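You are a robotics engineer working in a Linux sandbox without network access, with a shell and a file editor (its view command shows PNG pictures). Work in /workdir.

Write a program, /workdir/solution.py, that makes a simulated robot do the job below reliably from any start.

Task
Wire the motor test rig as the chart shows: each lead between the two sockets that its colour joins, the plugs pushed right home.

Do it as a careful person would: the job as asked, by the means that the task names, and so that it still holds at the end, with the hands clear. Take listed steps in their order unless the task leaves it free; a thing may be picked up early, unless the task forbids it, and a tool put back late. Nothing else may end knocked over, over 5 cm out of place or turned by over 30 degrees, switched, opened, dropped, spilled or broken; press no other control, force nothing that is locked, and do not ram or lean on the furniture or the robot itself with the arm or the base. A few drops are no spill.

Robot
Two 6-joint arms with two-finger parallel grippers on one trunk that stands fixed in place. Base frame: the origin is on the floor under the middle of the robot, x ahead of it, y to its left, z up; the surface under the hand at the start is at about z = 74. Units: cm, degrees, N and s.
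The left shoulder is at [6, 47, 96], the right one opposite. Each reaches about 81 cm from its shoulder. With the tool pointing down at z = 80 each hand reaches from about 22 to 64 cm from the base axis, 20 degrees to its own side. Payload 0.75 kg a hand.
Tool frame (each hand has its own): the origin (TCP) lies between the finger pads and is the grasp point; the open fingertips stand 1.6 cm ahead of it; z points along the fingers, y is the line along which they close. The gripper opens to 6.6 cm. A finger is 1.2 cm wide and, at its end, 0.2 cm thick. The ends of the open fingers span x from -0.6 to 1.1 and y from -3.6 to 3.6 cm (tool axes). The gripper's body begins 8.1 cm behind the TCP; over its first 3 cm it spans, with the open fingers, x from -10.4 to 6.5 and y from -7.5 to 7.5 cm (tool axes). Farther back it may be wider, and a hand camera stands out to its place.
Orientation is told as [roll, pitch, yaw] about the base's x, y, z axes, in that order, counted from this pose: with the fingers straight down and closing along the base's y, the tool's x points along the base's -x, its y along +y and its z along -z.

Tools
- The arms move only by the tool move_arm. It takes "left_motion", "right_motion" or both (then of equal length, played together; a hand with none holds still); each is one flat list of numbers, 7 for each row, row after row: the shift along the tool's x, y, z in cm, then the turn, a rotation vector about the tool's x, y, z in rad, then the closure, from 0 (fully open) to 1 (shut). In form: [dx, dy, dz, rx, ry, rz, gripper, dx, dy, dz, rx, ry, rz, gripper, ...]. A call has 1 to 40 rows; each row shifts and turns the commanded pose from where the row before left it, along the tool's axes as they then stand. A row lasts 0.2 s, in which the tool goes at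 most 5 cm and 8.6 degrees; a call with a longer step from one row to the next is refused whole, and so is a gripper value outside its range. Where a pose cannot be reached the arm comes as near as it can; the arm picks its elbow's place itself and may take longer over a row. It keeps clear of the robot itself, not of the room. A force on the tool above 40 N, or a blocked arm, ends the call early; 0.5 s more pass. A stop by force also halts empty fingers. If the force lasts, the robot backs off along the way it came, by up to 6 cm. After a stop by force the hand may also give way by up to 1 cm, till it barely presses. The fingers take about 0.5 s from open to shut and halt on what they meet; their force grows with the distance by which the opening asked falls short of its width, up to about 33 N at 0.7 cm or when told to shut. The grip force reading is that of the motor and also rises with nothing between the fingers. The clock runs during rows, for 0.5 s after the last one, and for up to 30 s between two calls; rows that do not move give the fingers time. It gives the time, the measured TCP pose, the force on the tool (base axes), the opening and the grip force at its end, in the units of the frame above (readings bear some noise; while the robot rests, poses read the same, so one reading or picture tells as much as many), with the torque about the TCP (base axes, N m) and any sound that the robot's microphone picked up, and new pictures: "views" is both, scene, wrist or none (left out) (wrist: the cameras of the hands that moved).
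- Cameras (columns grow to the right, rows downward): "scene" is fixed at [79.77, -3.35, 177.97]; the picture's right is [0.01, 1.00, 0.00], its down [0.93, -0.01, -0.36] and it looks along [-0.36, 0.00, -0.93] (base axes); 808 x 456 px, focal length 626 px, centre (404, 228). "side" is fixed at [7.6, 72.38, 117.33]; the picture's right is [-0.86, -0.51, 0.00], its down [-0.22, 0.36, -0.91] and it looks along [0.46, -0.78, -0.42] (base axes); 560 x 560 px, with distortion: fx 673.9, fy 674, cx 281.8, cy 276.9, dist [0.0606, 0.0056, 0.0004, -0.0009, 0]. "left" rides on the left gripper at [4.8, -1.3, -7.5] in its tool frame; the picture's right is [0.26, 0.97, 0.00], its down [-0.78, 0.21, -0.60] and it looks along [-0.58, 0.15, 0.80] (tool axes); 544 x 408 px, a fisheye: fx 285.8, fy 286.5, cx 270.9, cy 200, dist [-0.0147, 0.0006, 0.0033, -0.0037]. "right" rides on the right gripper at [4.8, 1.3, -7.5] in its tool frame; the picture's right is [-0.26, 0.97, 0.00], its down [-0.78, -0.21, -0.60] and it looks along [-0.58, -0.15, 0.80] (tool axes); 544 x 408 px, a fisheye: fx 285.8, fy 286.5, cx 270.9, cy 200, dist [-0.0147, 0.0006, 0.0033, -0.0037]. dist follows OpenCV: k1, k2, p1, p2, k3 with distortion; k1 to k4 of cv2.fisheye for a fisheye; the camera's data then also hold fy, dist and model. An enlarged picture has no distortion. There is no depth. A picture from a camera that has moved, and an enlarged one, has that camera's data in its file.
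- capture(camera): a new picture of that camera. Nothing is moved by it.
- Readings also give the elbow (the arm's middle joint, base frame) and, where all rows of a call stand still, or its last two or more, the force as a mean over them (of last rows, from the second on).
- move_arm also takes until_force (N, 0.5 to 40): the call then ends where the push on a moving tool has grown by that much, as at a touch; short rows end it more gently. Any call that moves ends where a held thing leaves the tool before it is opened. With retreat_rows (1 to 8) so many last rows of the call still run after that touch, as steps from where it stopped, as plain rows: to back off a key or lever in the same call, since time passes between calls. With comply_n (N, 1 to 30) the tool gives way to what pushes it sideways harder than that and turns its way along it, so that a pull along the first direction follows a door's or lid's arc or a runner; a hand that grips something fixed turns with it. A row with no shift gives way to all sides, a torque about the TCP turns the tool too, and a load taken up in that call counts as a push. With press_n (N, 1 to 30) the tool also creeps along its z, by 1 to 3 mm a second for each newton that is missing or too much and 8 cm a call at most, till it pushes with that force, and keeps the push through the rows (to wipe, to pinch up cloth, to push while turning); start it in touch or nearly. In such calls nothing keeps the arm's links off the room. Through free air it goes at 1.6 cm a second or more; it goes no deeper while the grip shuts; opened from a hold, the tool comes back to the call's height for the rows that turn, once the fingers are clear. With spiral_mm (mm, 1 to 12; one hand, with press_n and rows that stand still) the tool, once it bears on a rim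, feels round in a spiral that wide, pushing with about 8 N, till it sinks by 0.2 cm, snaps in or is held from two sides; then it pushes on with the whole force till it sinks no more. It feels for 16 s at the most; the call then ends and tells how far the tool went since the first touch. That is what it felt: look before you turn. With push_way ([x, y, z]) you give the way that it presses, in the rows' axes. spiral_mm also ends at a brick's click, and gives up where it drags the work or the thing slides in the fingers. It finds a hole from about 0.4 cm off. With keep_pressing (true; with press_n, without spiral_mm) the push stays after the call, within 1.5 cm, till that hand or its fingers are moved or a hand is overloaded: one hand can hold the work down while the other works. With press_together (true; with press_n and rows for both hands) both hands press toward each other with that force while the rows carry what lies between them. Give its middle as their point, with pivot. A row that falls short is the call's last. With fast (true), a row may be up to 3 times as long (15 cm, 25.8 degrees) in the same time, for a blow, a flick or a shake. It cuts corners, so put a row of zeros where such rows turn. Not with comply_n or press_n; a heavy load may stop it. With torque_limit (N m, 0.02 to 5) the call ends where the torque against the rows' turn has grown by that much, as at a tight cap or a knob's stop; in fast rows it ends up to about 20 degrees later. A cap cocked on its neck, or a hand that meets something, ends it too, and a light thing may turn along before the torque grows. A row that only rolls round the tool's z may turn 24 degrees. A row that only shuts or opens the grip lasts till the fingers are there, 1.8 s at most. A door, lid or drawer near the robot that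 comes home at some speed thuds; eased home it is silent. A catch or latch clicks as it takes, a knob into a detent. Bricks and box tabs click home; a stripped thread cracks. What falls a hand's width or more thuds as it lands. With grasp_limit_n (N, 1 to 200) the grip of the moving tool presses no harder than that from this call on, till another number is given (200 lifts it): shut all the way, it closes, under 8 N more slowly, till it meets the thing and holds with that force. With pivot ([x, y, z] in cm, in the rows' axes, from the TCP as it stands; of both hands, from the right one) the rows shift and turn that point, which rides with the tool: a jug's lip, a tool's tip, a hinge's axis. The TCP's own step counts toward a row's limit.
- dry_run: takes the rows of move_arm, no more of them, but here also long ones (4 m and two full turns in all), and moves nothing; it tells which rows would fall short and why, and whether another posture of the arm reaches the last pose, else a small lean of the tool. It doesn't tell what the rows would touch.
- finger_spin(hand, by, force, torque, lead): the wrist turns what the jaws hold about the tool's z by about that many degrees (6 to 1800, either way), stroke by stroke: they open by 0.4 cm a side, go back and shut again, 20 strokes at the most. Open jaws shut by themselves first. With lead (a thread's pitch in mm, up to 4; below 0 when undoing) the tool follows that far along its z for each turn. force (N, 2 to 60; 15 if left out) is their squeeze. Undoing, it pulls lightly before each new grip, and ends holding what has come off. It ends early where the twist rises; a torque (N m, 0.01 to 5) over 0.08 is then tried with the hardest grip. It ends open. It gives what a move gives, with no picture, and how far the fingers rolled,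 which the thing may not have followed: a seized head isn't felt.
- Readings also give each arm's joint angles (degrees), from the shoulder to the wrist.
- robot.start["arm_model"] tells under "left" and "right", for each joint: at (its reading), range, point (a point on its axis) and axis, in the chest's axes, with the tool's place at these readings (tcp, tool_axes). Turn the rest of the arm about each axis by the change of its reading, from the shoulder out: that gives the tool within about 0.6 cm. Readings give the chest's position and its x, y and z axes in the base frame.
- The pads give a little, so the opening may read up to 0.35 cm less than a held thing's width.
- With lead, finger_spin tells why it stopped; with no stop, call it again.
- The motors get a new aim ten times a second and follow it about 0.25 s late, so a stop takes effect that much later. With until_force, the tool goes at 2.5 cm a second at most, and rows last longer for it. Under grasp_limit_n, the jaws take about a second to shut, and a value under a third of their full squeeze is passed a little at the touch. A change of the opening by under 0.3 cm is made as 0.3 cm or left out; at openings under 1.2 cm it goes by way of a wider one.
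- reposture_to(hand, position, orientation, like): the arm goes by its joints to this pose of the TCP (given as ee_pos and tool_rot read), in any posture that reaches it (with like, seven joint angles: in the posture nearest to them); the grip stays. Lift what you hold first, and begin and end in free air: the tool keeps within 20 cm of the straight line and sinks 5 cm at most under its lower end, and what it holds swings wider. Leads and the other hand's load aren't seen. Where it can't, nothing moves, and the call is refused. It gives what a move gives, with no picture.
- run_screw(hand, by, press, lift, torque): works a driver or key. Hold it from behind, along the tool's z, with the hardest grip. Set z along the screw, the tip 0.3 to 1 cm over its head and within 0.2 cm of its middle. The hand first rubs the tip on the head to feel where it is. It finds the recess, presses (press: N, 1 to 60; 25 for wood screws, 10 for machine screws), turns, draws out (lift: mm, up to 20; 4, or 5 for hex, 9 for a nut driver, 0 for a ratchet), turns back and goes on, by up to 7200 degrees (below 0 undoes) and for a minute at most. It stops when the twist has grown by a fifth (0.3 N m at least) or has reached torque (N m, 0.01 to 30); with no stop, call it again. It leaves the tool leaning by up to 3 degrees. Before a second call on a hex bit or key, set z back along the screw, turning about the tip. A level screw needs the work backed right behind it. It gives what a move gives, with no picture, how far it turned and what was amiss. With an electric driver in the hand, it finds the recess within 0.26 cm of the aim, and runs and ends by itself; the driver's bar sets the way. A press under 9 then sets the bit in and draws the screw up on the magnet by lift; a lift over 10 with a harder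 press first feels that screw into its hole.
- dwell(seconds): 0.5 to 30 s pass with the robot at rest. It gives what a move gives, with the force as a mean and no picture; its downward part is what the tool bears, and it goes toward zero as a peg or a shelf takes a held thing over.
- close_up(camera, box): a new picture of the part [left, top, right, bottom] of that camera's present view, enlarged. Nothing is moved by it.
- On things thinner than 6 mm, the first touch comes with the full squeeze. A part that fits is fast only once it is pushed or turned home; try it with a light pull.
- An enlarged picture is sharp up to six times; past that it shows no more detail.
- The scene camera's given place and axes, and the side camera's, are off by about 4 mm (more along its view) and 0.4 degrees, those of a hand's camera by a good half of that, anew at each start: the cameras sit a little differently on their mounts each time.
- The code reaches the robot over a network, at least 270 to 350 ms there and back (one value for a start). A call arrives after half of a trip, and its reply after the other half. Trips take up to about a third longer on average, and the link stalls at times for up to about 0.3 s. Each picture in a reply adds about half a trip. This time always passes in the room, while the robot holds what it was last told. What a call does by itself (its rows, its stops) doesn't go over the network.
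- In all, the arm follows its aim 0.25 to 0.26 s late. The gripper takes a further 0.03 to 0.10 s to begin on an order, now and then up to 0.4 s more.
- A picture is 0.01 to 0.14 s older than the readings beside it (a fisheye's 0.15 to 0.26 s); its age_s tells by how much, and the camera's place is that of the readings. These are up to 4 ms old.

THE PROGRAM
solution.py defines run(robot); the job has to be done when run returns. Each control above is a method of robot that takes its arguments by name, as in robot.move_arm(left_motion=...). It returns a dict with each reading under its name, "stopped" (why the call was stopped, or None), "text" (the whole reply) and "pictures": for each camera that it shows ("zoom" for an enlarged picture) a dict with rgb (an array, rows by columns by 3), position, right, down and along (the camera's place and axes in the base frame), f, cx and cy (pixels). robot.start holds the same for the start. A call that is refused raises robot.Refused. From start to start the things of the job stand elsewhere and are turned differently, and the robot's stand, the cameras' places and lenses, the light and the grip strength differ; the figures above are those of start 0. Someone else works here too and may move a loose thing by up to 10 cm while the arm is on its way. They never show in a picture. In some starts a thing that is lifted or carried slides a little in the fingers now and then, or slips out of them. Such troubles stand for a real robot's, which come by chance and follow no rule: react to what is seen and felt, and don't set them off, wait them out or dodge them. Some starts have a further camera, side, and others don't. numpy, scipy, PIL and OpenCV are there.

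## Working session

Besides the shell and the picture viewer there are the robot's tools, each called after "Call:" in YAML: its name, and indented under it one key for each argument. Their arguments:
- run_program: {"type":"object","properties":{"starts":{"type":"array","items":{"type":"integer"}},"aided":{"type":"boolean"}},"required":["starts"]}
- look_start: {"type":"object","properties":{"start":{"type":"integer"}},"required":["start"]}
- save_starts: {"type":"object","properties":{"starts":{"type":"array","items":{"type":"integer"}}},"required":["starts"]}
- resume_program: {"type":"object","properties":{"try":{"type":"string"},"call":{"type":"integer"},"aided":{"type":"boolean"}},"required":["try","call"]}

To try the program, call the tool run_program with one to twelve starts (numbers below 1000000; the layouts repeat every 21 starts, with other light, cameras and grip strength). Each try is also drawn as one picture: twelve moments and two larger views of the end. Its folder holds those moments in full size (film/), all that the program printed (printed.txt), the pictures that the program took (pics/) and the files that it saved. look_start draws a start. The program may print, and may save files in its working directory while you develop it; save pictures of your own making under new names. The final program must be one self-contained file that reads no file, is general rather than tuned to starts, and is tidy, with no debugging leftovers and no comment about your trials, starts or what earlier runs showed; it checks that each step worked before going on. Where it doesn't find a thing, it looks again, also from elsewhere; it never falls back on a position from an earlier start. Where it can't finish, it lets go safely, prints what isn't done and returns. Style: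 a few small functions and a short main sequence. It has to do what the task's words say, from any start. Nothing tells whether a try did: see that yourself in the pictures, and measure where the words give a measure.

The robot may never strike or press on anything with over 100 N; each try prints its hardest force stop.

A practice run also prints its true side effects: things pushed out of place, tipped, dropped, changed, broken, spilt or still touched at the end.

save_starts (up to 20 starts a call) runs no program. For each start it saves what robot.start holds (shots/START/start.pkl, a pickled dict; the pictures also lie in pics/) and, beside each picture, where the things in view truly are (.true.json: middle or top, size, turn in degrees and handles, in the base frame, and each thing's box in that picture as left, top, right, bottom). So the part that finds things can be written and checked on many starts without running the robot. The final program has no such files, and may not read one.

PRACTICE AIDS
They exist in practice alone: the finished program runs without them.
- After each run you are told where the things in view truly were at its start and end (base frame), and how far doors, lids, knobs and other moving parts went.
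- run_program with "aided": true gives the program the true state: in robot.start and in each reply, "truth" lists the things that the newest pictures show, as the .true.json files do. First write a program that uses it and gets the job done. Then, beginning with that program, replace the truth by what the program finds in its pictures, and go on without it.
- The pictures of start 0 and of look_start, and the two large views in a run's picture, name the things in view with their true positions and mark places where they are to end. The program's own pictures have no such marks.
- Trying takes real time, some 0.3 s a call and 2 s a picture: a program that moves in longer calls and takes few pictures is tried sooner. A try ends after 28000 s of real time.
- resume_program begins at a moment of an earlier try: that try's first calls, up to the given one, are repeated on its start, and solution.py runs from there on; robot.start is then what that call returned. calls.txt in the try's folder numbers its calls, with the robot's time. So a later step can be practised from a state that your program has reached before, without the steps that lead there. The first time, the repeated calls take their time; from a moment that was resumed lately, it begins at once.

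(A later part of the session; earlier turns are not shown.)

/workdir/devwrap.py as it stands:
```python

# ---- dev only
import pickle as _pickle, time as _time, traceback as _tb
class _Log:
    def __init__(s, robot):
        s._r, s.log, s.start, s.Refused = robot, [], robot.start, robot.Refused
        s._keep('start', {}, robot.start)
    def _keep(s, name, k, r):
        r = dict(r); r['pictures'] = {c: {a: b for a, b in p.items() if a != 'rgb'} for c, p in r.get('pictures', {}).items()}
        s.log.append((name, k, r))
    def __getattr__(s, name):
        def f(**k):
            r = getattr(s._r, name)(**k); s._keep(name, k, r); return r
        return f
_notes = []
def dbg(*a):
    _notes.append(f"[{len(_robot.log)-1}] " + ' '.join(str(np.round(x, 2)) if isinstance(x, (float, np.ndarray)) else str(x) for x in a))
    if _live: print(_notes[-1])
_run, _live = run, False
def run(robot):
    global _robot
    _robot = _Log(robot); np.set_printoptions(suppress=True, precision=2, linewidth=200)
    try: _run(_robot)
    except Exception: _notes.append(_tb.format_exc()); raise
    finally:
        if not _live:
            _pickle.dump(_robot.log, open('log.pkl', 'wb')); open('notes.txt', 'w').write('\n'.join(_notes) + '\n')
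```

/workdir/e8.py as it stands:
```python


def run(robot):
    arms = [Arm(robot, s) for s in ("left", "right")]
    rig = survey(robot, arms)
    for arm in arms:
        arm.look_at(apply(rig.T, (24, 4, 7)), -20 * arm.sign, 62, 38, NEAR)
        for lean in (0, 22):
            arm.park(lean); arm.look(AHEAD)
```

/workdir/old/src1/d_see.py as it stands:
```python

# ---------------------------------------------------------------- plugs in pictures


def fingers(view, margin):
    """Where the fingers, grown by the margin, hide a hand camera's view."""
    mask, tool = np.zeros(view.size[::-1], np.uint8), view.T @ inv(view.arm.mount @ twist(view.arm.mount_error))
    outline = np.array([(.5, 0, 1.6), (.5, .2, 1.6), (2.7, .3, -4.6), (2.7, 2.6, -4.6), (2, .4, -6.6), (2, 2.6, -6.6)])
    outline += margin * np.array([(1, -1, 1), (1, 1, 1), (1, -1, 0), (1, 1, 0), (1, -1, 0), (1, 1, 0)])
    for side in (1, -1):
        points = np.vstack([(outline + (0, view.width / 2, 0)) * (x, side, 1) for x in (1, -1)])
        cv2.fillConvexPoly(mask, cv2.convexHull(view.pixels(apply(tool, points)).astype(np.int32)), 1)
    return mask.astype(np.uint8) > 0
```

View /workdir/v/m.png

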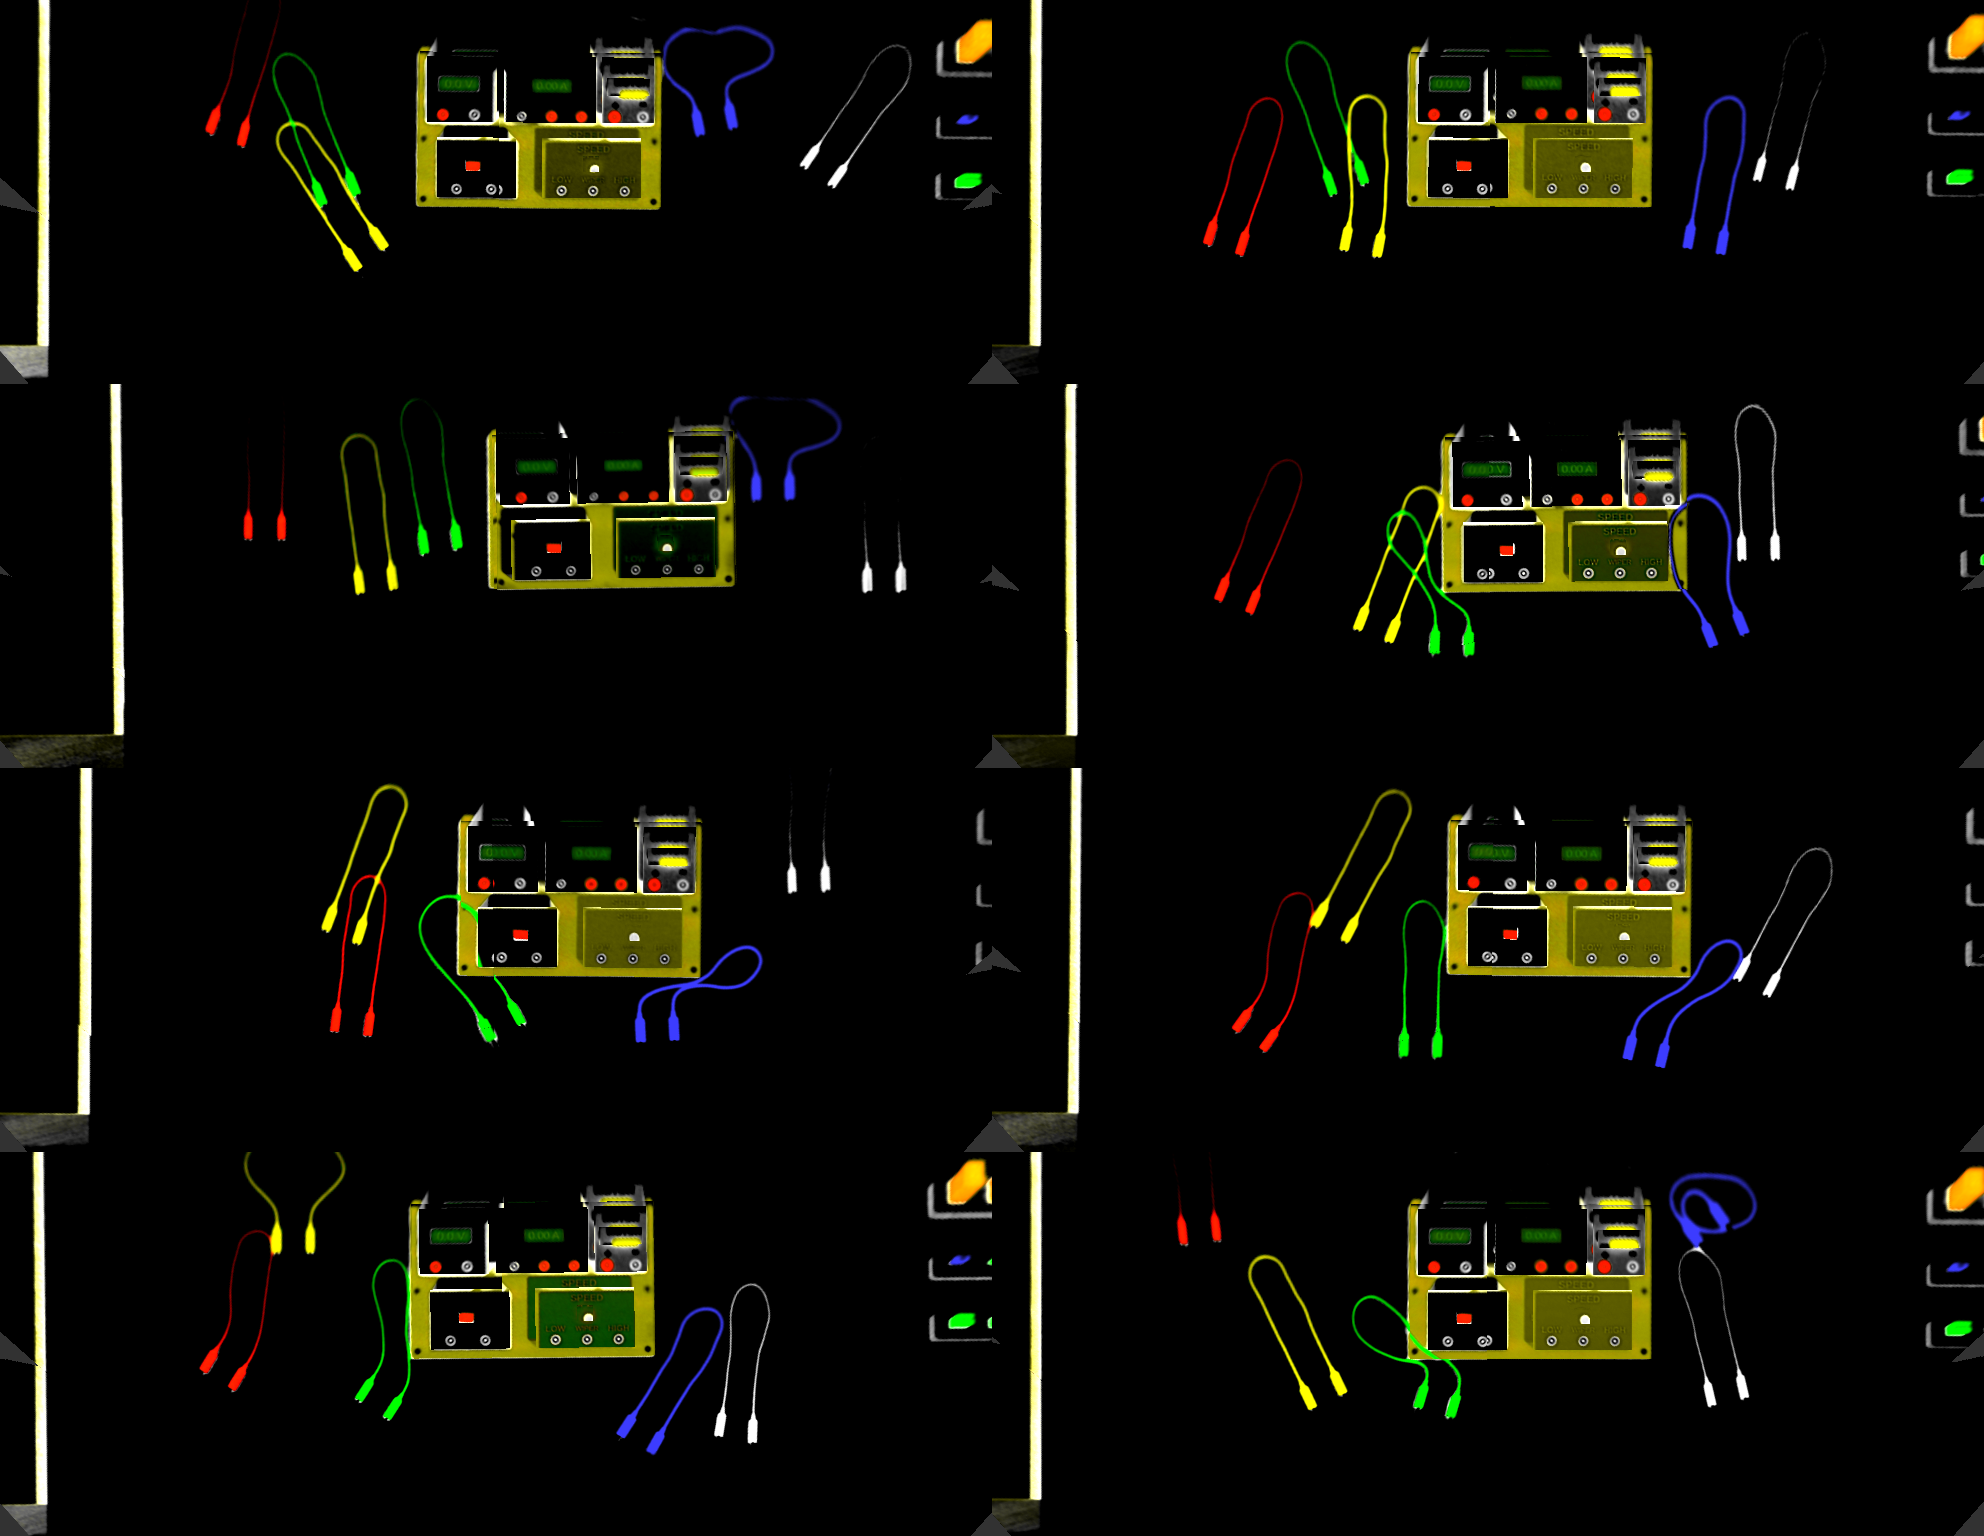

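```bash
cd /workdir && ls && wc -l src/*.py devwrap.py replay.py chk.py e8.py && cat src/a_base.py src/b_arm.py
```

```text
cal.pkl
cal2.pkl
chk.py
col.py
devlib.py
devwrap.py
e8.py
face.png
geo.py
kin.py
last.sh
look.pkl
m.py
mont.py
old
pics
replay.py
runs
shots
solution.py
src
start0
stats.py
v
vis.py
  122 src/a_base.py
  156 src/b_arm.py
  141 src/c_rig.py
  116 src/d_see.py
   27 devwrap.py
   28 replay.py
   30 chk.py
    9 e8.py
  629 total
"""Wires the motor test rig as its chart shows.

The rig serves as the target on which both arms are calibrated. A plug is taken off the table with
the hand leaning over its cord, so that the hand, leaning the other way, holds it upright. A plug
that can't be taken so where it lies is first laid out in front of the rig.
Lengths are in cm, angles in degrees; poses are 4 x 4 matrices in the base frame.
"""
import itertools

import cv2
import numpy as np
from scipy.optimize import least_squares
from scipy.spatial.transform import Rotation

TABLE, DECK, HIGH = 74.0, 78.15, 90.0  # heights of the table, of the modules' tops and of travel
UP = np.array([0.0, 0.0, 1.0])


class Setback(Exception):
    """A step didn't work; the plug is looked for and tried anew."""


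# ---------------------------------------------------------------- geometry

inv, norm = np.linalg.inv, np.linalg.norm


def unit(v):
    return v / norm(v, axis=-1, keepdims=True)


def rot(axes, angles):
    return Rotation.from_euler(axes, angles, degrees=True).as_matrix()


def rotvec(T):
    return Rotation.from_matrix(T[:3, :3]).as_rotvec()


def pose(R=np.eye(3), p=(0, 0, 0)):
    T = np.eye(4)
    T[:3, :3], T[:3, 3] = R, p
    return T


def twist(x):
    return pose(Rotation.from_rotvec(x[:3]).as_matrix(), x[3:])


def shifted(T, by):
    return pose(p=by) @ T


def raised(T, height):
    return shifted(T, max(height - T[2, 3], 0) * UP)


def apply(T, points):
    return np.asarray(points, float) @ T[:3, :3].T + T[:3, 3]


def inside(x, y, box, margin=0.0):
    return (x > box[0] - margin) & (x < box[1] + margin) & (y > box[2] - margin) & (y < box[3] + margin)


DOWN = np.diag([-1.0, 1.0, -1.0])


def leaning(heading, lean):
    """Tool axes with the fingers leaning toward the heading and the camera on the other side."""
    return rot("ZY", [heading, -lean]) @ DOWN


class View:
    """An undistorted picture with its camera's pose T."""

    def __init__(self, pic):
        u, _, v = np.linalg.svd(np.column_stack([pic["right"], pic["down"], pic["along"]]))
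        self.rgb, self.T = pic["rgb"], pose(u @ v, pic["position"])
        self.K = np.array([[pic["f"], 0, pic["cx"] - .5], [0, pic["f"], pic["cy"] - .5], [0, 0, 1]])

    def pixels(self, points, T=None):
        q = apply(inv(self.T if T is None else T), points) @ self.K.T
        return q[..., :2] / np.maximum(q[..., 2:], 1e-3)

    def on_plane(self, px, plane):
        """The x and y at which the pixels' rays meet the plane."""
        q = np.c_[px, np.ones(len(px))] @ inv(self.homography(plane)).T
        return q[:, :2] / q[:, 2:]

    def homography(self, plane):
        return self.K @ (inv(self.T) @ plane)[:3, [0, 1, 3]]

    def sample(self, image, points):
        """The image's values where a grid of points shows; 0 outside the picture."""
        return cv2.remap(image, np.float32(self.pixels(points)), None, cv2.INTER_LINEAR)

    def cover(self, solids):
        """Where convex solids, given by their corners, show."""
        mask = np.zeros(self.rgb.shape[:2], np.uint8)
        for corners in solids:
            hull = cv2.convexHull(np.int32(np.clip(self.pixels(corners), -9999, 9999) * 8))
            cv2.fillConvexPoly(mask, hull, 1, shift=3)
        return mask > 0


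def grid(scale, box):
    """The x and y of the pixels of a top view, at so many pixels per cm."""
    return np.mgrid[box[0]:box[1]:1 / scale, box[2]:box[3]:1 / scale]


def correlate(image, patch, mask):
    score = cv2.matchTemplate(image, patch, cv2.TM_CCOEFF_NORMED, mask=np.uint8(mask))
    return np.where(np.abs(score) <= 1, score, 0)


def best_of(score):
    return np.unravel_index(np.argmax(score), score.shape)


def disc(radius):
    return cv2.getStructuringElement(cv2.MORPH_ELLIPSE, (2 * round(radius) + 1,) * 2)


# ---------------------------------------------------------------- the arms

WRIST_AXES = rot("Y", -90) @ DOWN
WIDE, AHEAD, NEAR, HELD = (70, 0, 474, 330), (105, 0, 437, 190), (130, 0, 410, 240), (191, 95, 351, 255)  # in pictures
FINGERTIP = [(x, y, 1.6) for x in (-.12, .87) for y in (0, .2)]
FINGER = [*FINGERTIP, (-2.2, .55, -5), (1.9, .45, -5), (-2.2, 3, -5), (2.3, 3, -5)]
KNUCKLE = list(itertools.product((-2.3, 2.9), (.65, 3.4), (-6.6, -4.8)))
PALM = [list(itertools.product((-2, 2), (-7.5, 7.5), (-8.1, -11))),
        [(x, y, z) for x, z in ((5.4, -6.7), (6.2, -7.9), (0, -9)) for y in (-3.3, 3.3)],  # camera
        [(x, y, z) for x, z in ((-9.7, -9.3), (-11.1, -11.6), (0, -9)) for y in (-3.3, 3.3)]]  # bracket


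def jaws(width, parts=(FINGER, KNUCKLE)):
    """The corners of the fingers' parts, in the tool's frame."""
    return [(np.array(part) + (0, width / 2, 0)) * (1, side, 1) for part in parts for side in (1, -1)]


class Arm:
    """One arm. Its poses are the true ones: those of the joints' readings plus their calibrated offsets."""

    def __init__(self, robot, side):
        self.robot, self.side, self.sign = robot, side, 1 if side == "left" else -1
        model = robot.start["arm_model"][side]
        shoulder, elbow, wrist, tcp = np.array([*(model["point"][i] for i in (1, 3, 5)), model["tcp"]])
        self.shoulder = shoulder + robot.start["chest position"]
        self.links = norm([elbow - shoulder, wrist - elbow, tcp - wrist], axis=1)
        self.crook = np.degrees(np.arccos(unit(elbow - shoulder)[2])) - model["at"][1]
        self.shoulder_end = model["range"][1][1]
        self.offsets, self.mount_error, self.grip = np.zeros(6), np.zeros(6), 0.0
        self.take_in(robot.start)
        self.aim = self.reading
        self.mount = inv(self.reading) @ View(robot.start["pictures"][side]).T

    def take_in(self, reply):
        self.reading = pose(rot("xyz", reply[self.side + "_tool_rot"]) @ DOWN, reply[self.side + "_ee_pos"])
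        self.width = reply[self.side + "_gripper_width"]

    def forward(self, q):
        upper, fore = rot("ZY", [[q[0], q[1] + self.crook - 90], [q[0], q[1] + q[2] - 90]])
        R = fore @ rot("XYX", q[3:]) @ WRIST_AXES
        return pose(R, self.shoulder + self.links @ [upper[:, 0], fore[:, 0], R[:, 2]])

    def joints(self, T):
        """Elbow up, wrist bent the usual way; beyond reach, the all but stretched arm."""
        upper, fore, hand = self.links
        w = T[:3, 3] - hand * T[:3, 2] - self.shoulder
        r = min(norm(w), upper + fore - .3)
        a, b = np.degrees(np.arccos([(upper ** 2 + r * r - fore ** 2) / (2 * upper * r),
                                     (fore ** 2 + r * r - upper ** 2) / (2 * fore * r)]))
        heading, rise = np.degrees([np.arctan2(w[1], w[0]), np.arcsin(unit(w)[2])])
        M = rot("ZY", [heading, b - rise]).T @ T[:3, :3] @ WRIST_AXES.T
        wrist = np.arctan2(M[1, 0], -M[2, 0]), np.arccos(np.clip(M[0, 0], -1, 1)), np.arctan2(M[0, 1], M[0, 2])
        return np.r_[heading, 90 - rise - a - self.crook, a + b + self.crook, np.degrees(wrist)]

    def ease(self, T):
        """By how many degrees the pose is clear of the joints' ends and of the singular postures."""
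        q = self.joints(T) - self.offsets
        return min(self.shoulder_end - q[1], q[1] + 45, (q[2] - self.crook - 20) / 2, 140 - q[2],
                   105 - abs(q[3]), q[4] - 14, 116 - q[4], 165 - abs(q[5]))

    @property
    def tool(self):
        return self.forward(self.joints(self.reading) + self.offsets)

    def camera(self, q):
        return self.forward(q + self.offsets) @ self.mount @ twist(self.mount_error)

    def play(self, path, rest=0, **options):
        """Runs the commanded pose along the path, then holds it for so many rows."""
        steps = [inv(a) @ b for a, b in zip([self.aim] + path, path)] + [np.eye(4)] * rest
        self.aim = path[-1] if path else self.aim
        for first in range(0, len(steps), 40):
            rows = [float(v) for s in steps[first:first + 40] for v in (*s[:3, 3], *rotvec(s), self.grip)]
            reply = self.robot.move_arm(**{self.side + "_motion": rows}, **options)
            self.take_in(reply)
            if options: dbg(self.side, options, reply["stopped"], [l for l in reply["text"].split("\n") if ":" not in l[:20] or l[:4] not in ("left", "righ", "ches")], (self.reading - self.aim)[:3, 3], reply[self.side + "_wrist_force"])
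            if reply["stopped"] or "out of reach" in reply["text"]:
                self.aim = self.reading
                if not options:
                    raise Setback(reply["stopped"] or "the arm fell short")
        return reply

    def line(self, goal, step):
        """A straight path of commanded poses."""
        turn, shift = rotvec(inv(self.aim) @ goal), goal[:3, 3] - self.aim[:3, 3]
        n = int(max(norm(shift) / step, norm(turn) / .12)) + 1
        return [shifted(self.aim @ twist(np.r_[turn * t, 0, 0, 0]), shift * t) for t in np.arange(1, n + 1) / n]

    def sweep(self, q0, q1, floor=0):
        """A path on which all joints turn evenly, raised where it dips under the floor."""
        n = int(np.abs(q1 - q0).max() / 9) + 1
        while True:
            path = [raised(self.forward(q), floor) for q in np.linspace(q0, q1, n + 1)]
            steps = [inv(a) @ b for a, b in zip(path, path[1:])]
            excess = max(max(norm(s[:3, 3]) / 3.5, norm(rotvec(s)) / .14) for s in steps)
            if excess <= 1:
                return path[1:]
            n = int(n * excess) + 1

    def travel(self, goal, rest=1):
        """Goes up, across and down to the goal."""
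        here, there = self.joints(self.aim), self.joints(goal) - self.offsets
        over_here, over_there = (self.joints(raised(self.forward(q), HIGH)) for q in (here, there))
        floor = min(self.forward(over_here)[2, 3], self.forward(over_there)[2, 3], HIGH)
        self.play(self.sweep(here, over_here) + self.sweep(over_here, over_there, floor)
                  + self.sweep(over_there, there), rest)

    def nudge(self, by, step=1.5):
        self.play(self.line(shifted(self.aim, by), step))

    def settle(self, goal, within, point=(0, 0, 0)):
        """Goes straight to the goal; works against the joints' friction till the tool's point is there."""
        for attempt in range(6):
            if attempt < 2 and norm(rotvec(inv(self.tool) @ goal)) > .015:
                self.play(self.line(self.aim @ inv(self.tool) @ goal, 1.5))
                continue
            miss = apply(goal, point) - apply(self.tool, point)
            if norm(miss * (1, 1, .4)) < within:
                break
            self.nudge(miss)
        dbg("settle", attempt, apply(goal, point) - apply(self.tool, point), np.degrees(rotvec(goal @ inv(self.tool))))

    def press_down(self, force, **options):
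        return self.play([], 2, press_n=force, push_way=(-self.tool[2, :3]).tolist(), **options)

    def open_to(self, width, rest=0):
        """Sets the opening; without rows of rest, it changes during the next move."""
        self.grip = float(np.clip(1 - width / 6.6, 0, 1))
        if rest:
            self.play([], rest)

    def look(self, box):
        view = View(self.robot.close_up(camera=self.side, box=list(box))["pictures"]["zoom"])
        view.arm, view.q, view.width = self, self.joints(view.T @ inv(self.mount)), self.width
        view.T = self.camera(view.q)
        return view

    def look_at(self, target, heading, lean, distance, box):
        """Points the fingers at the target, or as near to it as they can, and takes a picture."""
        R, homeward = leaning(heading, lean), unit((self.shoulder - target) * (1, 1, 0))
        goals = [pose(R, target - distance * R[:, 2] + shift * homeward) for shift in range(25)]
        self.travel(max(goals, key=lambda goal: min(self.ease(goal), 4)), 2)
        return self.look(box)

    def park(self, lean=22):
        self.open_to(6.6)
        self.travel(pose(leaning(0, lean), (27 + .33 * lean, 25 * self.sign, 113)), 2)


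def hidden(view, margin):
    """Where the fingers, grown by about the margin, hide a hand camera's view."""
    tool = view.T @ inv(view.arm.mount @ twist(view.arm.mount_error))
    mask = view.cover(apply(tool, part) for part in jaws(view.width))
    return cv2.dilate(np.uint8(mask), disc(margin * view.K[0, 0] / 10)) > 0
```

```bash
cd /workdir && cat src/c_rig.py src/d_see.py
```

```text
# ---------------------------------------------------------------- the rig

# In the rig's frame: x away from its user, y to the left, z = 0 on the modules' tops.
SOCKETS = {"SUPPLY +": (4.7, 11.9), "SUPPLY -": (4.7, 7.9), "METER COM": (4.7, 2.7), "METER V": (4.7, -1.1),
           "METER A": (4.7, -4.9), "MOTOR +": (4.7, -9.1), "MOTOR -": (4.7, -12.7),
           "SWITCH IN": (-4.7, 10.2), "SWITCH OUT": (-4.7, 5.8),
           "SPEED LOW": (-4.7, -2.4), "SPEED WIPER": (-4.7, -6.4), "SPEED HIGH": (-4.7, -10.4)}
RED_SOCKETS = ("SUPPLY +", "METER V", "METER A", "MOTOR +")
BOARD = (-7.1, 12.2, -15.1, 15.1)  # boxes are (x from, x to, y from, y to)
MODULES = {(3.4, 11.6, 5.5, 14.2): (75, 110, 115), (3.4, 11.6, -6.9, 4.6): (215, 215, 200),
           (3.4, 11.6, -14.2, -7.7): (85, 85, 85), (-6.0, 1.5, 3.0, 12.9): (140, 140, 140),
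           (-6.0, 1.5, -12.6, -0.2): (200, 190, 140)}  # with their colours
FITTINGS = {(-2.7, -0.7, 6.7, 9.3): .8, (-2.7, -0.7, -7.4, -5.4): 1.2,
            (6.8, 9.0, -13.7, -8.3): 2.0}  # rocker, knob and motor, with their heights


def drawn_face(x, y):
    """The rig's colours, seen from above."""
    face = np.full(x.shape + (3,), (110, 145, 165), np.uint8)
    face[inside(x, y, BOARD)] = 150, 120, 80
    for box, colour in MODULES.items():
        face[inside(x, y, box)] = colour
    for name, (sx, sy) in SOCKETS.items():
        r = np.hypot(x - sx, y - sy)
        face[r < .75] = (200, 70, 65) if name in RED_SOCKETS else 60
        face[r < .3] = 160
        face[r < .23] = 45
    return face


def search_rig(view):
    """The rig's rough pose, found by sliding its drawing over a top view."""
    x, y = grid(3, (6, 94, -44, 44))
    top, found = view.sample(view.rgb, np.dstack([x, y, 0 * x + DECK])), []
    for yaw in range(-45, 46, 3):
        u, v = np.tensordot(rot("Z", -yaw)[:2, :2], grid(9, (-17, 17, -17, 17)), 1)
        score = correlate(top, cv2.blur(drawn_face(u, v), (3, 3))[::3, ::3], inside(u, v, BOARD)[::3, ::3])
        at = best_of(score)
        found.append((score[at], pose(rot("Z", yaw), (x[at] + 17, y[at] + 17, DECK))))
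    return max(found, key=lambda f: f[0])


def peak(score):
    """The best match's shift (columns, rows) from the map's middle, or None."""
    i, j = best_of(score)
    if score[i, j] < .6 or not (0 < i < len(score) - 1 and 0 < j < len(score) - 1):
        return None
    fine = [(a - c) / (2 * (a + c - 2 * b) - 1e-9) for a, b, c in (score[i, j - 1:j + 2], score[i - 1:i + 2, j])]
    return np.array([j, i]) + fine - len(score) // 2


class Rig:
    """The rig's pose T, the plugs that stand in it, and the sightings of it that calibrate the arms."""

    def __init__(self, T, arms):
        self.T, self.rough, self.arms = T, T, arms
        self.sightings, self.plugged = [], {}

    def socket(self, name):
        return apply(self.T, (*SOCKETS[name], 0))

    def ground(self, points, margin=0.0):
        """The height of the table, the rig or a standing plug under each point."""
        x, y, _ = np.moveaxis(apply(inv(self.T), points), -1, 0)
        blocks = [(BOARD, TABLE + 1), *((box, DECK) for box in MODULES),
                  *((box, DECK + height) for box, height in FITTINGS.items()),
                  *((np.repeat(SOCKETS[name], 2) + (-.6, .6, -.6, .6), DECK + 5.5) for name in self.plugged)]
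        return np.max([np.where(inside(x, y, box, margin), top, TABLE) for box, top in blocks], 0)

    def match(self, view, reach):
        """For each socket in view, its name and how well its drawing matches at each shift."""
        rgb = np.pad(cv2.GaussianBlur(view.rgb, (0, 0), .7), ((reach, reach), (reach, reach), (0, 0)), "edge")
        for name, (sx, sy) in SOCKETS.items():
            px = view.pixels(self.socket(name) + [(a, b, 0) for a in (-1, 1) for b in (-1, 1)])
            (u0, v0), (u1, v1) = np.floor(px.min(0)).astype(int), np.ceil(px.max(0)).astype(int)
            if min(u0, v0) < 0 or max(u1, v1) > min(view.rgb.shape[:2]) or v1 - v0 < 8:
                continue
            v, u = np.mgrid[3 * v0:3 * v1, 3 * u0:3 * u1] / 3
            x, y = view.on_plane(np.c_[u.ravel(), v.ravel()], self.T).T.reshape(2, *u.shape)
            patch = cv2.GaussianBlur(drawn_face(x, y), (0, 0), 2.5)[::3, ::3]
            window = rgb[v0:v1 + 2 * reach, u0:u1 + 2 * reach]
            yield name, correlate(window, patch, np.hypot(x - sx, y - sy)[::3, ::3] < 1.1)

    def sight(self, view, doubt):
        """Finds the sockets in a view whose pose is off by about doubt degrees; notes and counts those that agree."""
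        f, start, spread = view.K[0, 0], view.T, doubt * np.repeat([.01, .2], 3)
        maps = [score for _, score in self.match(view, int(f * np.radians(doubt)) + 5)]
        if not maps:
            return 0
        votes = sum(cv2.dilate(np.maximum(m, 0) ** 3, disc(5)) for m in maps)
        dv, du = np.array(best_of(cv2.GaussianBlur(votes, (0, 0), 3))) - len(votes) // 2
        x = np.array([dv / f, -du / f, 0, 0, 0, 0])
        for reach in (14, 5, 3):
            view.T = start @ twist(x)
            shifts = {name: peak(score) for name, score in self.match(view, reach)}
            names = np.array([name for name in shifts if shifts[name] is not None])
            if len(names) < 4:
                view.T = start
                return 0
            points = np.array([self.socket(name) for name in names])
            px = view.pixels(points) + [shifts[name] for name in names]
            for width in (reach / 2, .6):
                x = least_squares(lambda x: np.r_[(view.pixels(points, start @ twist(x)) - px).ravel(), x / spread / 2],
                                  x, loss="cauchy", f_scale=width, x_scale=spread).x
        agree, view.T = norm(view.pixels(points, start @ twist(x)) - px, axis=1) < 1.5, start
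        if agree.sum() >= 6:
            self.sightings.append((view, apply(inv(self.T), points[agree]), px[agree]))
        return agree.sum()

    def calibrate(self):
        """Fits the rig's pose, the joints' offsets and the cameras' mounts; gives the typical miss in pixels."""
        spread = np.r_[.03, 1, 1, np.tile(np.r_[1.5, .7, .7, 3, 3, 3, [.003] * 3, [.2] * 3], 2)]

        def misfit(x):
            self.T = self.rough @ twist(np.r_[0, 0, x[:3], 0])
            for arm, part in zip(self.arms, x[3:].reshape(2, 12)):
                arm.offsets, arm.mount_error = part[:6].copy(), part[6:].copy()
            misses = [view.pixels(apply(self.T, points), view.arm.camera(view.q)) - px
                      for view, points, px in self.sightings]
            return np.r_[np.vstack(misses).ravel(), x / spread]

        x = least_squares(misfit, 0 * spread, x_scale=5 * spread, loss="soft_l1", f_scale=2, ftol=1e-5).x
        return np.median(np.abs(misfit(x)[:-len(x)]))


def survey(robot, arms):
    """Finds the rig and calibrates both arms on it."""
    score, T = search_rig(View(robot.start["pictures"]["scene"]))
    rig = Rig(T, arms)
    for arm in arms:
        arm.park()
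    for arm in arms:
        for heading, lean in ((50, -15), (10, 5), (-10, 45), (-70, 45), (-60, 10), (-110, -5)):
            n = rig.sight(arm.look_at(T[:3, 3], heading * arm.sign, lean, 18, WIDE), 7)
            dbg(arm.side, heading, lean, n)
        arm.park()
    miss = rig.calibrate()
    dbg(score, miss, rig.T[:3, 3], arms[0].offsets, arms[0].mount_error, arms[1].offsets, arms[1].mount_error)
    return rig


# ---------------------------------------------------------------- leads in pictures

COLOURS = {"red": (.1, .5), "yellow": (0, .5), "green": (.05, .35), "blue": (.2, .42), "black": (.1, .55)}
AREA, SCALE = (20, 68, -62, 62), 8  # the part of the table that is searched, and its pixels per cm


def ring(radius, z):
    angles = np.radians(np.arange(22.5, 360, 45))
    return np.c_[radius * np.cos(angles), radius * np.sin(angles), np.full(8, z)]


# A plug's frame lies where its pin leaves its body, with z along the pin and y across two flats.
BODY, PIN = np.vstack([ring(.595, 0), ring(.595, -3)]), 1.5
TAIL = np.vstack([ring(.4, -3), ring(.25, -5)])
GRIPPED = np.array([0, 0, -1.8])


def lying(point, heading):
    """A plug that lies with its gripped part at the point and its cord leaving toward the heading."""
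    return pose(leaning(heading, -90), point) @ pose(p=-GRIPPED)


def tint(view, colour):
    """How strongly each pixel shows a lead's colour; COLOURS holds the values for 'not' and 'surely'."""
    r, g, b = cv2.split(np.float32(cv2.GaussianBlur(view.rgb, (0, 0), .8) / view.arm.table_colour * (55, 70, 82)))
    top = np.maximum(np.maximum(r, g), b)
    hues = {"red": r - np.maximum(g, b), "yellow": np.minimum(r, 1.1 * g) - b,
            "green": g - np.maximum(r, b), "blue": b - np.maximum(r, g)}
    if colour in hues:
        return hues[colour] / (top + 3)
    return np.maximum(1 - top / 50, -.4) - 2 * np.maximum(np.max(list(hues.values()), 0) / (top + 3) - .25, 0)


def evidence(view, colour):
    low, high = COLOURS[colour]
    return np.clip((tint(view, colour) - low) / (high - low), 0, 1)


class Chart:
    pass


class Map:
    """A top view of the table and the rig, put together from views: for each colour, where it shows."""

    def __init__(self, rig, views, area=AREA):
        x, y = grid(SCALE, area)
        self.points = np.dstack([x, y, rig.ground(np.dstack([x, y, 0 * x])) + .55])
        standing = [BODY * (1.6, 1.6, -1.4) + rig.socket(name) for name in rig.plugged]
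        sharpness = np.array([view.sample(np.float32(~hidden(view, .2) & ~view.cover(standing)), self.points).round()
                              * view.K[0, 0] / norm(self.points - view.T[:3, 3], axis=2) ** 2 for view in views])
        self.views, self.seen, self.source = views, sharpness.max(0) > 0, sharpness.argmax(0)

    def shows(self, colour):
        return self.seen * np.choose(self.source, [v.sample(evidence(v, colour), self.points) for v in self.views])

    def plugs(self, colour):
        """(Score, pose) of the likeliest lying plugs of a colour: thick bars with a cord at one end."""
        shown, scores, headings = np.float32(self.shows(colour)), [], range(0, 360, 15)
        for heading in headings:
            u, v = np.tensordot(rot("Z", -heading)[:2, :2], grid(SCALE, (-3.5, 3.6, -3.5, 3.6)), 1)
            parts = ((1, (-1.6, 1, 0, .4)), (-.6, (-1.8, 1.2, .9, 1.4)), (-.4, (-3.3, -2.2, 0, .5)), (.25, (1.4, 2.4, 0, .2)))
            kernel = sum(weight * inside(u, abs(v), box, .01) / inside(u, abs(v), box, .01).sum() for weight, box in parts)
            scores.append(cv2.filter2D(shown, -1, kernel))
        score, found = np.max(scores, 0), []
        while len(found) < 5 and score.max() > .6:
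            at = best_of(score)
            found.append((score[at], lying(self.points[at], headings[np.argmax([s[at] for s in scores])])))
            score[norm(self.points - self.points[at], axis=2) < 1.5] = 0
        return found


def outline(view, T):
    """Points on the outline of a plug's body, in its frame, and the outward directions there, in the picture."""
    px = view.pixels(apply(T, BODY))
    hull, points, normals = cv2.convexHull(np.float32(px), returnPoints=False)[:, 0], [], []
    for a, b in zip(hull, np.roll(hull, -1)):
        n = int(norm(px[b] - px[a]) / 3)
        points += [BODY[a] + (BODY[b] - BODY[a]) * (i + .5) / n for i in range(n)]
        normals += [unit(px[b] - px[a])[::-1] * (1, -1)] * n
    return np.array(points), np.array(normals)


def fit_plug(view, colour, start, spread):
    """A plug's pose, near the start, at which its body's outline fits the picture, and the share of it that does.

    The spread tells how far it may turn about and shift along its own axes."""
    shown, free = tint(view, colour), np.float32(~hidden(view, .05))
    pixel = norm(start[:3, 3] - view.T[:3, 3]) / view.K[0, 0]
    x, spread = np.zeros(6), np.r_[np.radians(spread[:3]), spread[3:]] + 1e-6
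    pivot = pose(p=GRIPPED)

    def placed(x):
        return start @ pivot @ twist(x) @ inv(pivot)

    for reach in (.45, .3, .15, .08):
        points, normals = outline(view, placed(x))
        steps = np.arange(-int(reach / pixel) - 3, int(reach / pixel) + 4)
        across = np.float32(view.pixels(apply(placed(x), points))[:, None] + steps[:, None] * normals[:, None])
        values, clear = (cv2.remap(image, across, None, cv2.INTER_LINEAR) for image in (shown, free))
        clear = clear > .99
        drops = (values[:, :-4] + values[:, 1:-3] - values[:, 3:-1] - values[:, 4:]) * clear[:, :-4] * clear[:, 4:]
        in_view = clear[:, len(steps) // 2 - 3] & clear[:, len(steps) // 2 + 3]
        found = in_view & (drops.max(1) > .15)
        if found.sum() < 10:
            return start, 0
        edge = across[np.arange(len(points)), drops.argmax(1) + 2]

        def misses(x):
            return ((view.pixels(apply(placed(x), points)) - edge) * normals).sum(1)[found] * pixel

        x = least_squares(lambda x: np.r_[misses(x) / (reach / 3) / 2, x / spread], x, x_scale=spread,
                          loss="cauchy", f_scale=.5, ftol=1e-4).x
    return placed(x), (np.abs(misses(x)) < .05).sum() / in_view.sum()
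```

```bash
cd /workdir && cat devwrap.py replay.py chk.py e8.py mont.py m.py last.sh; ls runs old
```

```text
# ---- dev only
import pickle as _pickle, time as _time, traceback as _tb
class _Log:
    def __init__(s, robot):
        s._r, s.log, s.start, s.Refused = robot, [], robot.start, robot.Refused
        s._keep('start', {}, robot.start)
    def _keep(s, name, k, r):
        r = dict(r); r['pictures'] = {c: {a: b for a, b in p.items() if a != 'rgb'} for c, p in r.get('pictures', {}).items()}
        s.log.append((name, k, r))
    def __getattr__(s, name):
        def f(**k):
            r = getattr(s._r, name)(**k); s._keep(name, k, r); return r
        return f
_notes = []
def dbg(*a):
    _notes.append(f"[{len(_robot.log)-1}] " + ' '.join(str(np.round(x, 2)) if isinstance(x, (float, np.ndarray)) else str(x) for x in a))
    if _live: print(_notes[-1])
_run, _live = run, False
def run(robot):
    global _robot
    _robot = _Log(robot); np.set_printoptions(suppress=True, precision=2, linewidth=200)
    try: _run(_robot)
    except Exception: _notes.append(_tb.format_exc()); raise
    finally:
        if not _live:
            _pickle.dump(_robot.log, open('log.pkl', 'wb')); open('notes.txt', 'w').write('\n'.join(_notes) + '\n')
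import pickle,glob,cv2,numpy as np,types,sys,os
def load(run):
    L=pickle.load(open(f'{run}/log.pkl','rb'))
    files=sorted(glob.glob(f'{run}/pics/*.png'),key=lambda f:int(os.path.basename(f).split('_')[0])); used=set()
    for name,k,r in L:
        for c,p in r['pictures'].items():
            f=next((f for f in files if f not in used and f.endswith(f'_{c}.png')),None); used.add(f); p['file']=f
    return L
def fill(r):
    r=dict(r); r['pictures']={c:dict(p,rgb=cv2.imread(p['file'])[...,::-1].copy()) for c,p in r['pictures'].items() if p['file']}; return r
class End(BaseException): pass
class Replay:
    class Refused(Exception): pass
    def __init__(s,run,upto=1e9):
        s.L=load(run); s.i=0; s.start=fill(s.L[0][2]); s.upto=upto
    def __getattr__(s,name):
        def f(**k):
            s.i+=1
            if s.i>=min(len(s.L),s.upto+1): raise End('end')
            if s.L[s.i][0]!=name: raise End(f'diverged at {s.i}: {name} vs {s.L[s.i][0]}')
            return fill(s.L[s.i][2])
        return f
def module(path):
    m=types.ModuleType('sol'); exec(compile(open(path).read(),path,'exec'),m.__dict__); m._live=True; return m
def lib():
    m=types.ModuleType('sol'); src=''.join(open(f).read() for f in sorted(glob.glob('/workdir/src/*.py')))
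    open('/tmp/lib.py','w').write(src); exec(compile(src,'/tmp/lib.py','exec'),m.__dict__); m.dbg=lambda *a:None; return m
np.set_printoptions(suppress=True,precision=2,linewidth=200)
from replay import *
from mont import load as ld, mont
import pickle,time
m=lib()
S=pickle.load(open('look.pkl','rb'))
class A: pass
def mk(d,arms):
    v=m.View.__new__(m.View); v.rgb,v.T,v.K,v.width=d['rgb'],d['T'],d['K'],d['width']
    a=arms.setdefault(d['side'],A()); a.mount=m.inv(d['tool'])@d['T']; a.mount_error=np.zeros(6); v.arm=a; return v
def views(s):
    arms={}; V=[mk(d,arms) for d in S[s]['V']]
    for v in (V[2],V[5]):
        x,y=m.grid(2,(30,60,-45,45)); P=np.dstack([x,y,0*x+74]); ok=v.sample(np.float32(~m.hidden(v,.3)),P)>.99
        v.arm.table_colour=np.median(v.sample(v.rgb,P)[ok],0)
    return V
if __name__=='__main__':
  ims=[]
  for s in S:
    V=views(s); rig=m.Rig(S[s]['T'],None); t=time.time()
    M=m.Map(rig,[V[1],V[2],V[4],V[5]]); im=np.zeros(M.seen.shape+(3,)); print(s)
    for c,col in zip(m.COLOURS,((255,0,0),(255,255,0),(0,255,0),(60,60,255),(255,255,255))):
        im+=M.shows(c)[...,None]*col; line=''
        tr=[m.lying(np.array(th['centre'])+.65*m.rot('Z',th['yaw']+90)[:,0],th['yaw']+90) for th in S[s]['truth'] if th['name']==c+' plug']
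        for sc,T in M.plugs(c):
            e=min(tr,key=lambda P:m.norm((P-T)[:3,3])) if tr else T
            line+=f' {sc:.2f}:'+(f'ok{np.degrees(np.arccos(min(1,e[:3,2]@T[:3,2]))):.0f}' if m.norm((e-T)[:3,3])<1.3 else str(np.round(T[:3,3])))
        print('  ',c,line)
    ims.append(np.clip(im+(~M.seen)[...,None]*50,0,255).astype(np.uint8)[::-1,::-1])
  print(time.time()-t)
  mont(ims,2,'v/m.png')


def run(robot):
    arms = [Arm(robot, s) for s in ("left", "right")]
    rig = survey(robot, arms)
    for arm in arms:
        arm.look_at(apply(rig.T, (24, 4, 7)), -20 * arm.sign, 62, 38, NEAR)
        for lean in (0, 22):
            arm.park(lean); arm.look(AHEAD)
import pickle,cv2,numpy as np,sys
def load(i): return pickle.load(open(f'/workdir/shots/{i}/start.pkl','rb'))
def mont(ims,n,name):
    h=max(i.shape[0] for i in ims); w=max(i.shape[1] for i in ims)
    ims=[np.pad(i,((0,h-i.shape[0]),(0,w-i.shape[1]),(0,0))) for i in ims]
    while len(ims)%n: ims.append(np.zeros_like(ims[0]))
    m=np.vstack([np.hstack(ims[i:i+n]) for i in range(0,len(ims),n)])
    cv2.imwrite(name,m[...,::-1])
if __name__=='__main__':
  for k in range(4):
    ims=[]
    for i in range(k*6,k*6+6):
        im=load(i)['pictures']['scene']['rgb'].copy()
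        cv2.putText(im,str(i),(10,30),0,1,(255,255,0),2); ims.append(im)
    mont(ims,2,f'v/scene{k}.png')
import sys,cv2,numpy as np
from mont import mont
n=int(sys.argv[1]); ims=[]
for f in sys.argv[2:]:
    im=cv2.imread(f)[...,::-1].copy(); cv2.putText(im,f.split('/')[-1][:-4],(5,15),0,.5,(255,0,255),1); ims.append(im)
mont(ims,n,'/workdir/v/m.png')
cd /workdir; cd $(ls -d runs/* | tail -1)/pics; pwd; python3 ../../../m.py ${1:-3} $(ls *.png | grep -v '^000_' | tail -${2:-100})
old:
e1.py
e2.py
e3.py
e4.py
e5.py
e6.py
e7.py
e_survey.py
src1
t1.py
t10.py
t11.py
t12.py
t13.py
t14.py
t15.py
t2.py
t3.py
t4.py
t5.py
t6.py
t7.py
t8.py
t9.py

runs:
003_start0
004_start0
005_start0
006_start1
006_start10
006_start12
006_start3
007_start0
008_start0
008_start29
008_start3
008_start9
009_start0
010_start15
010_start16
010_start18
010_start19
010_start20
010_start3
010_start5
010_start9
```

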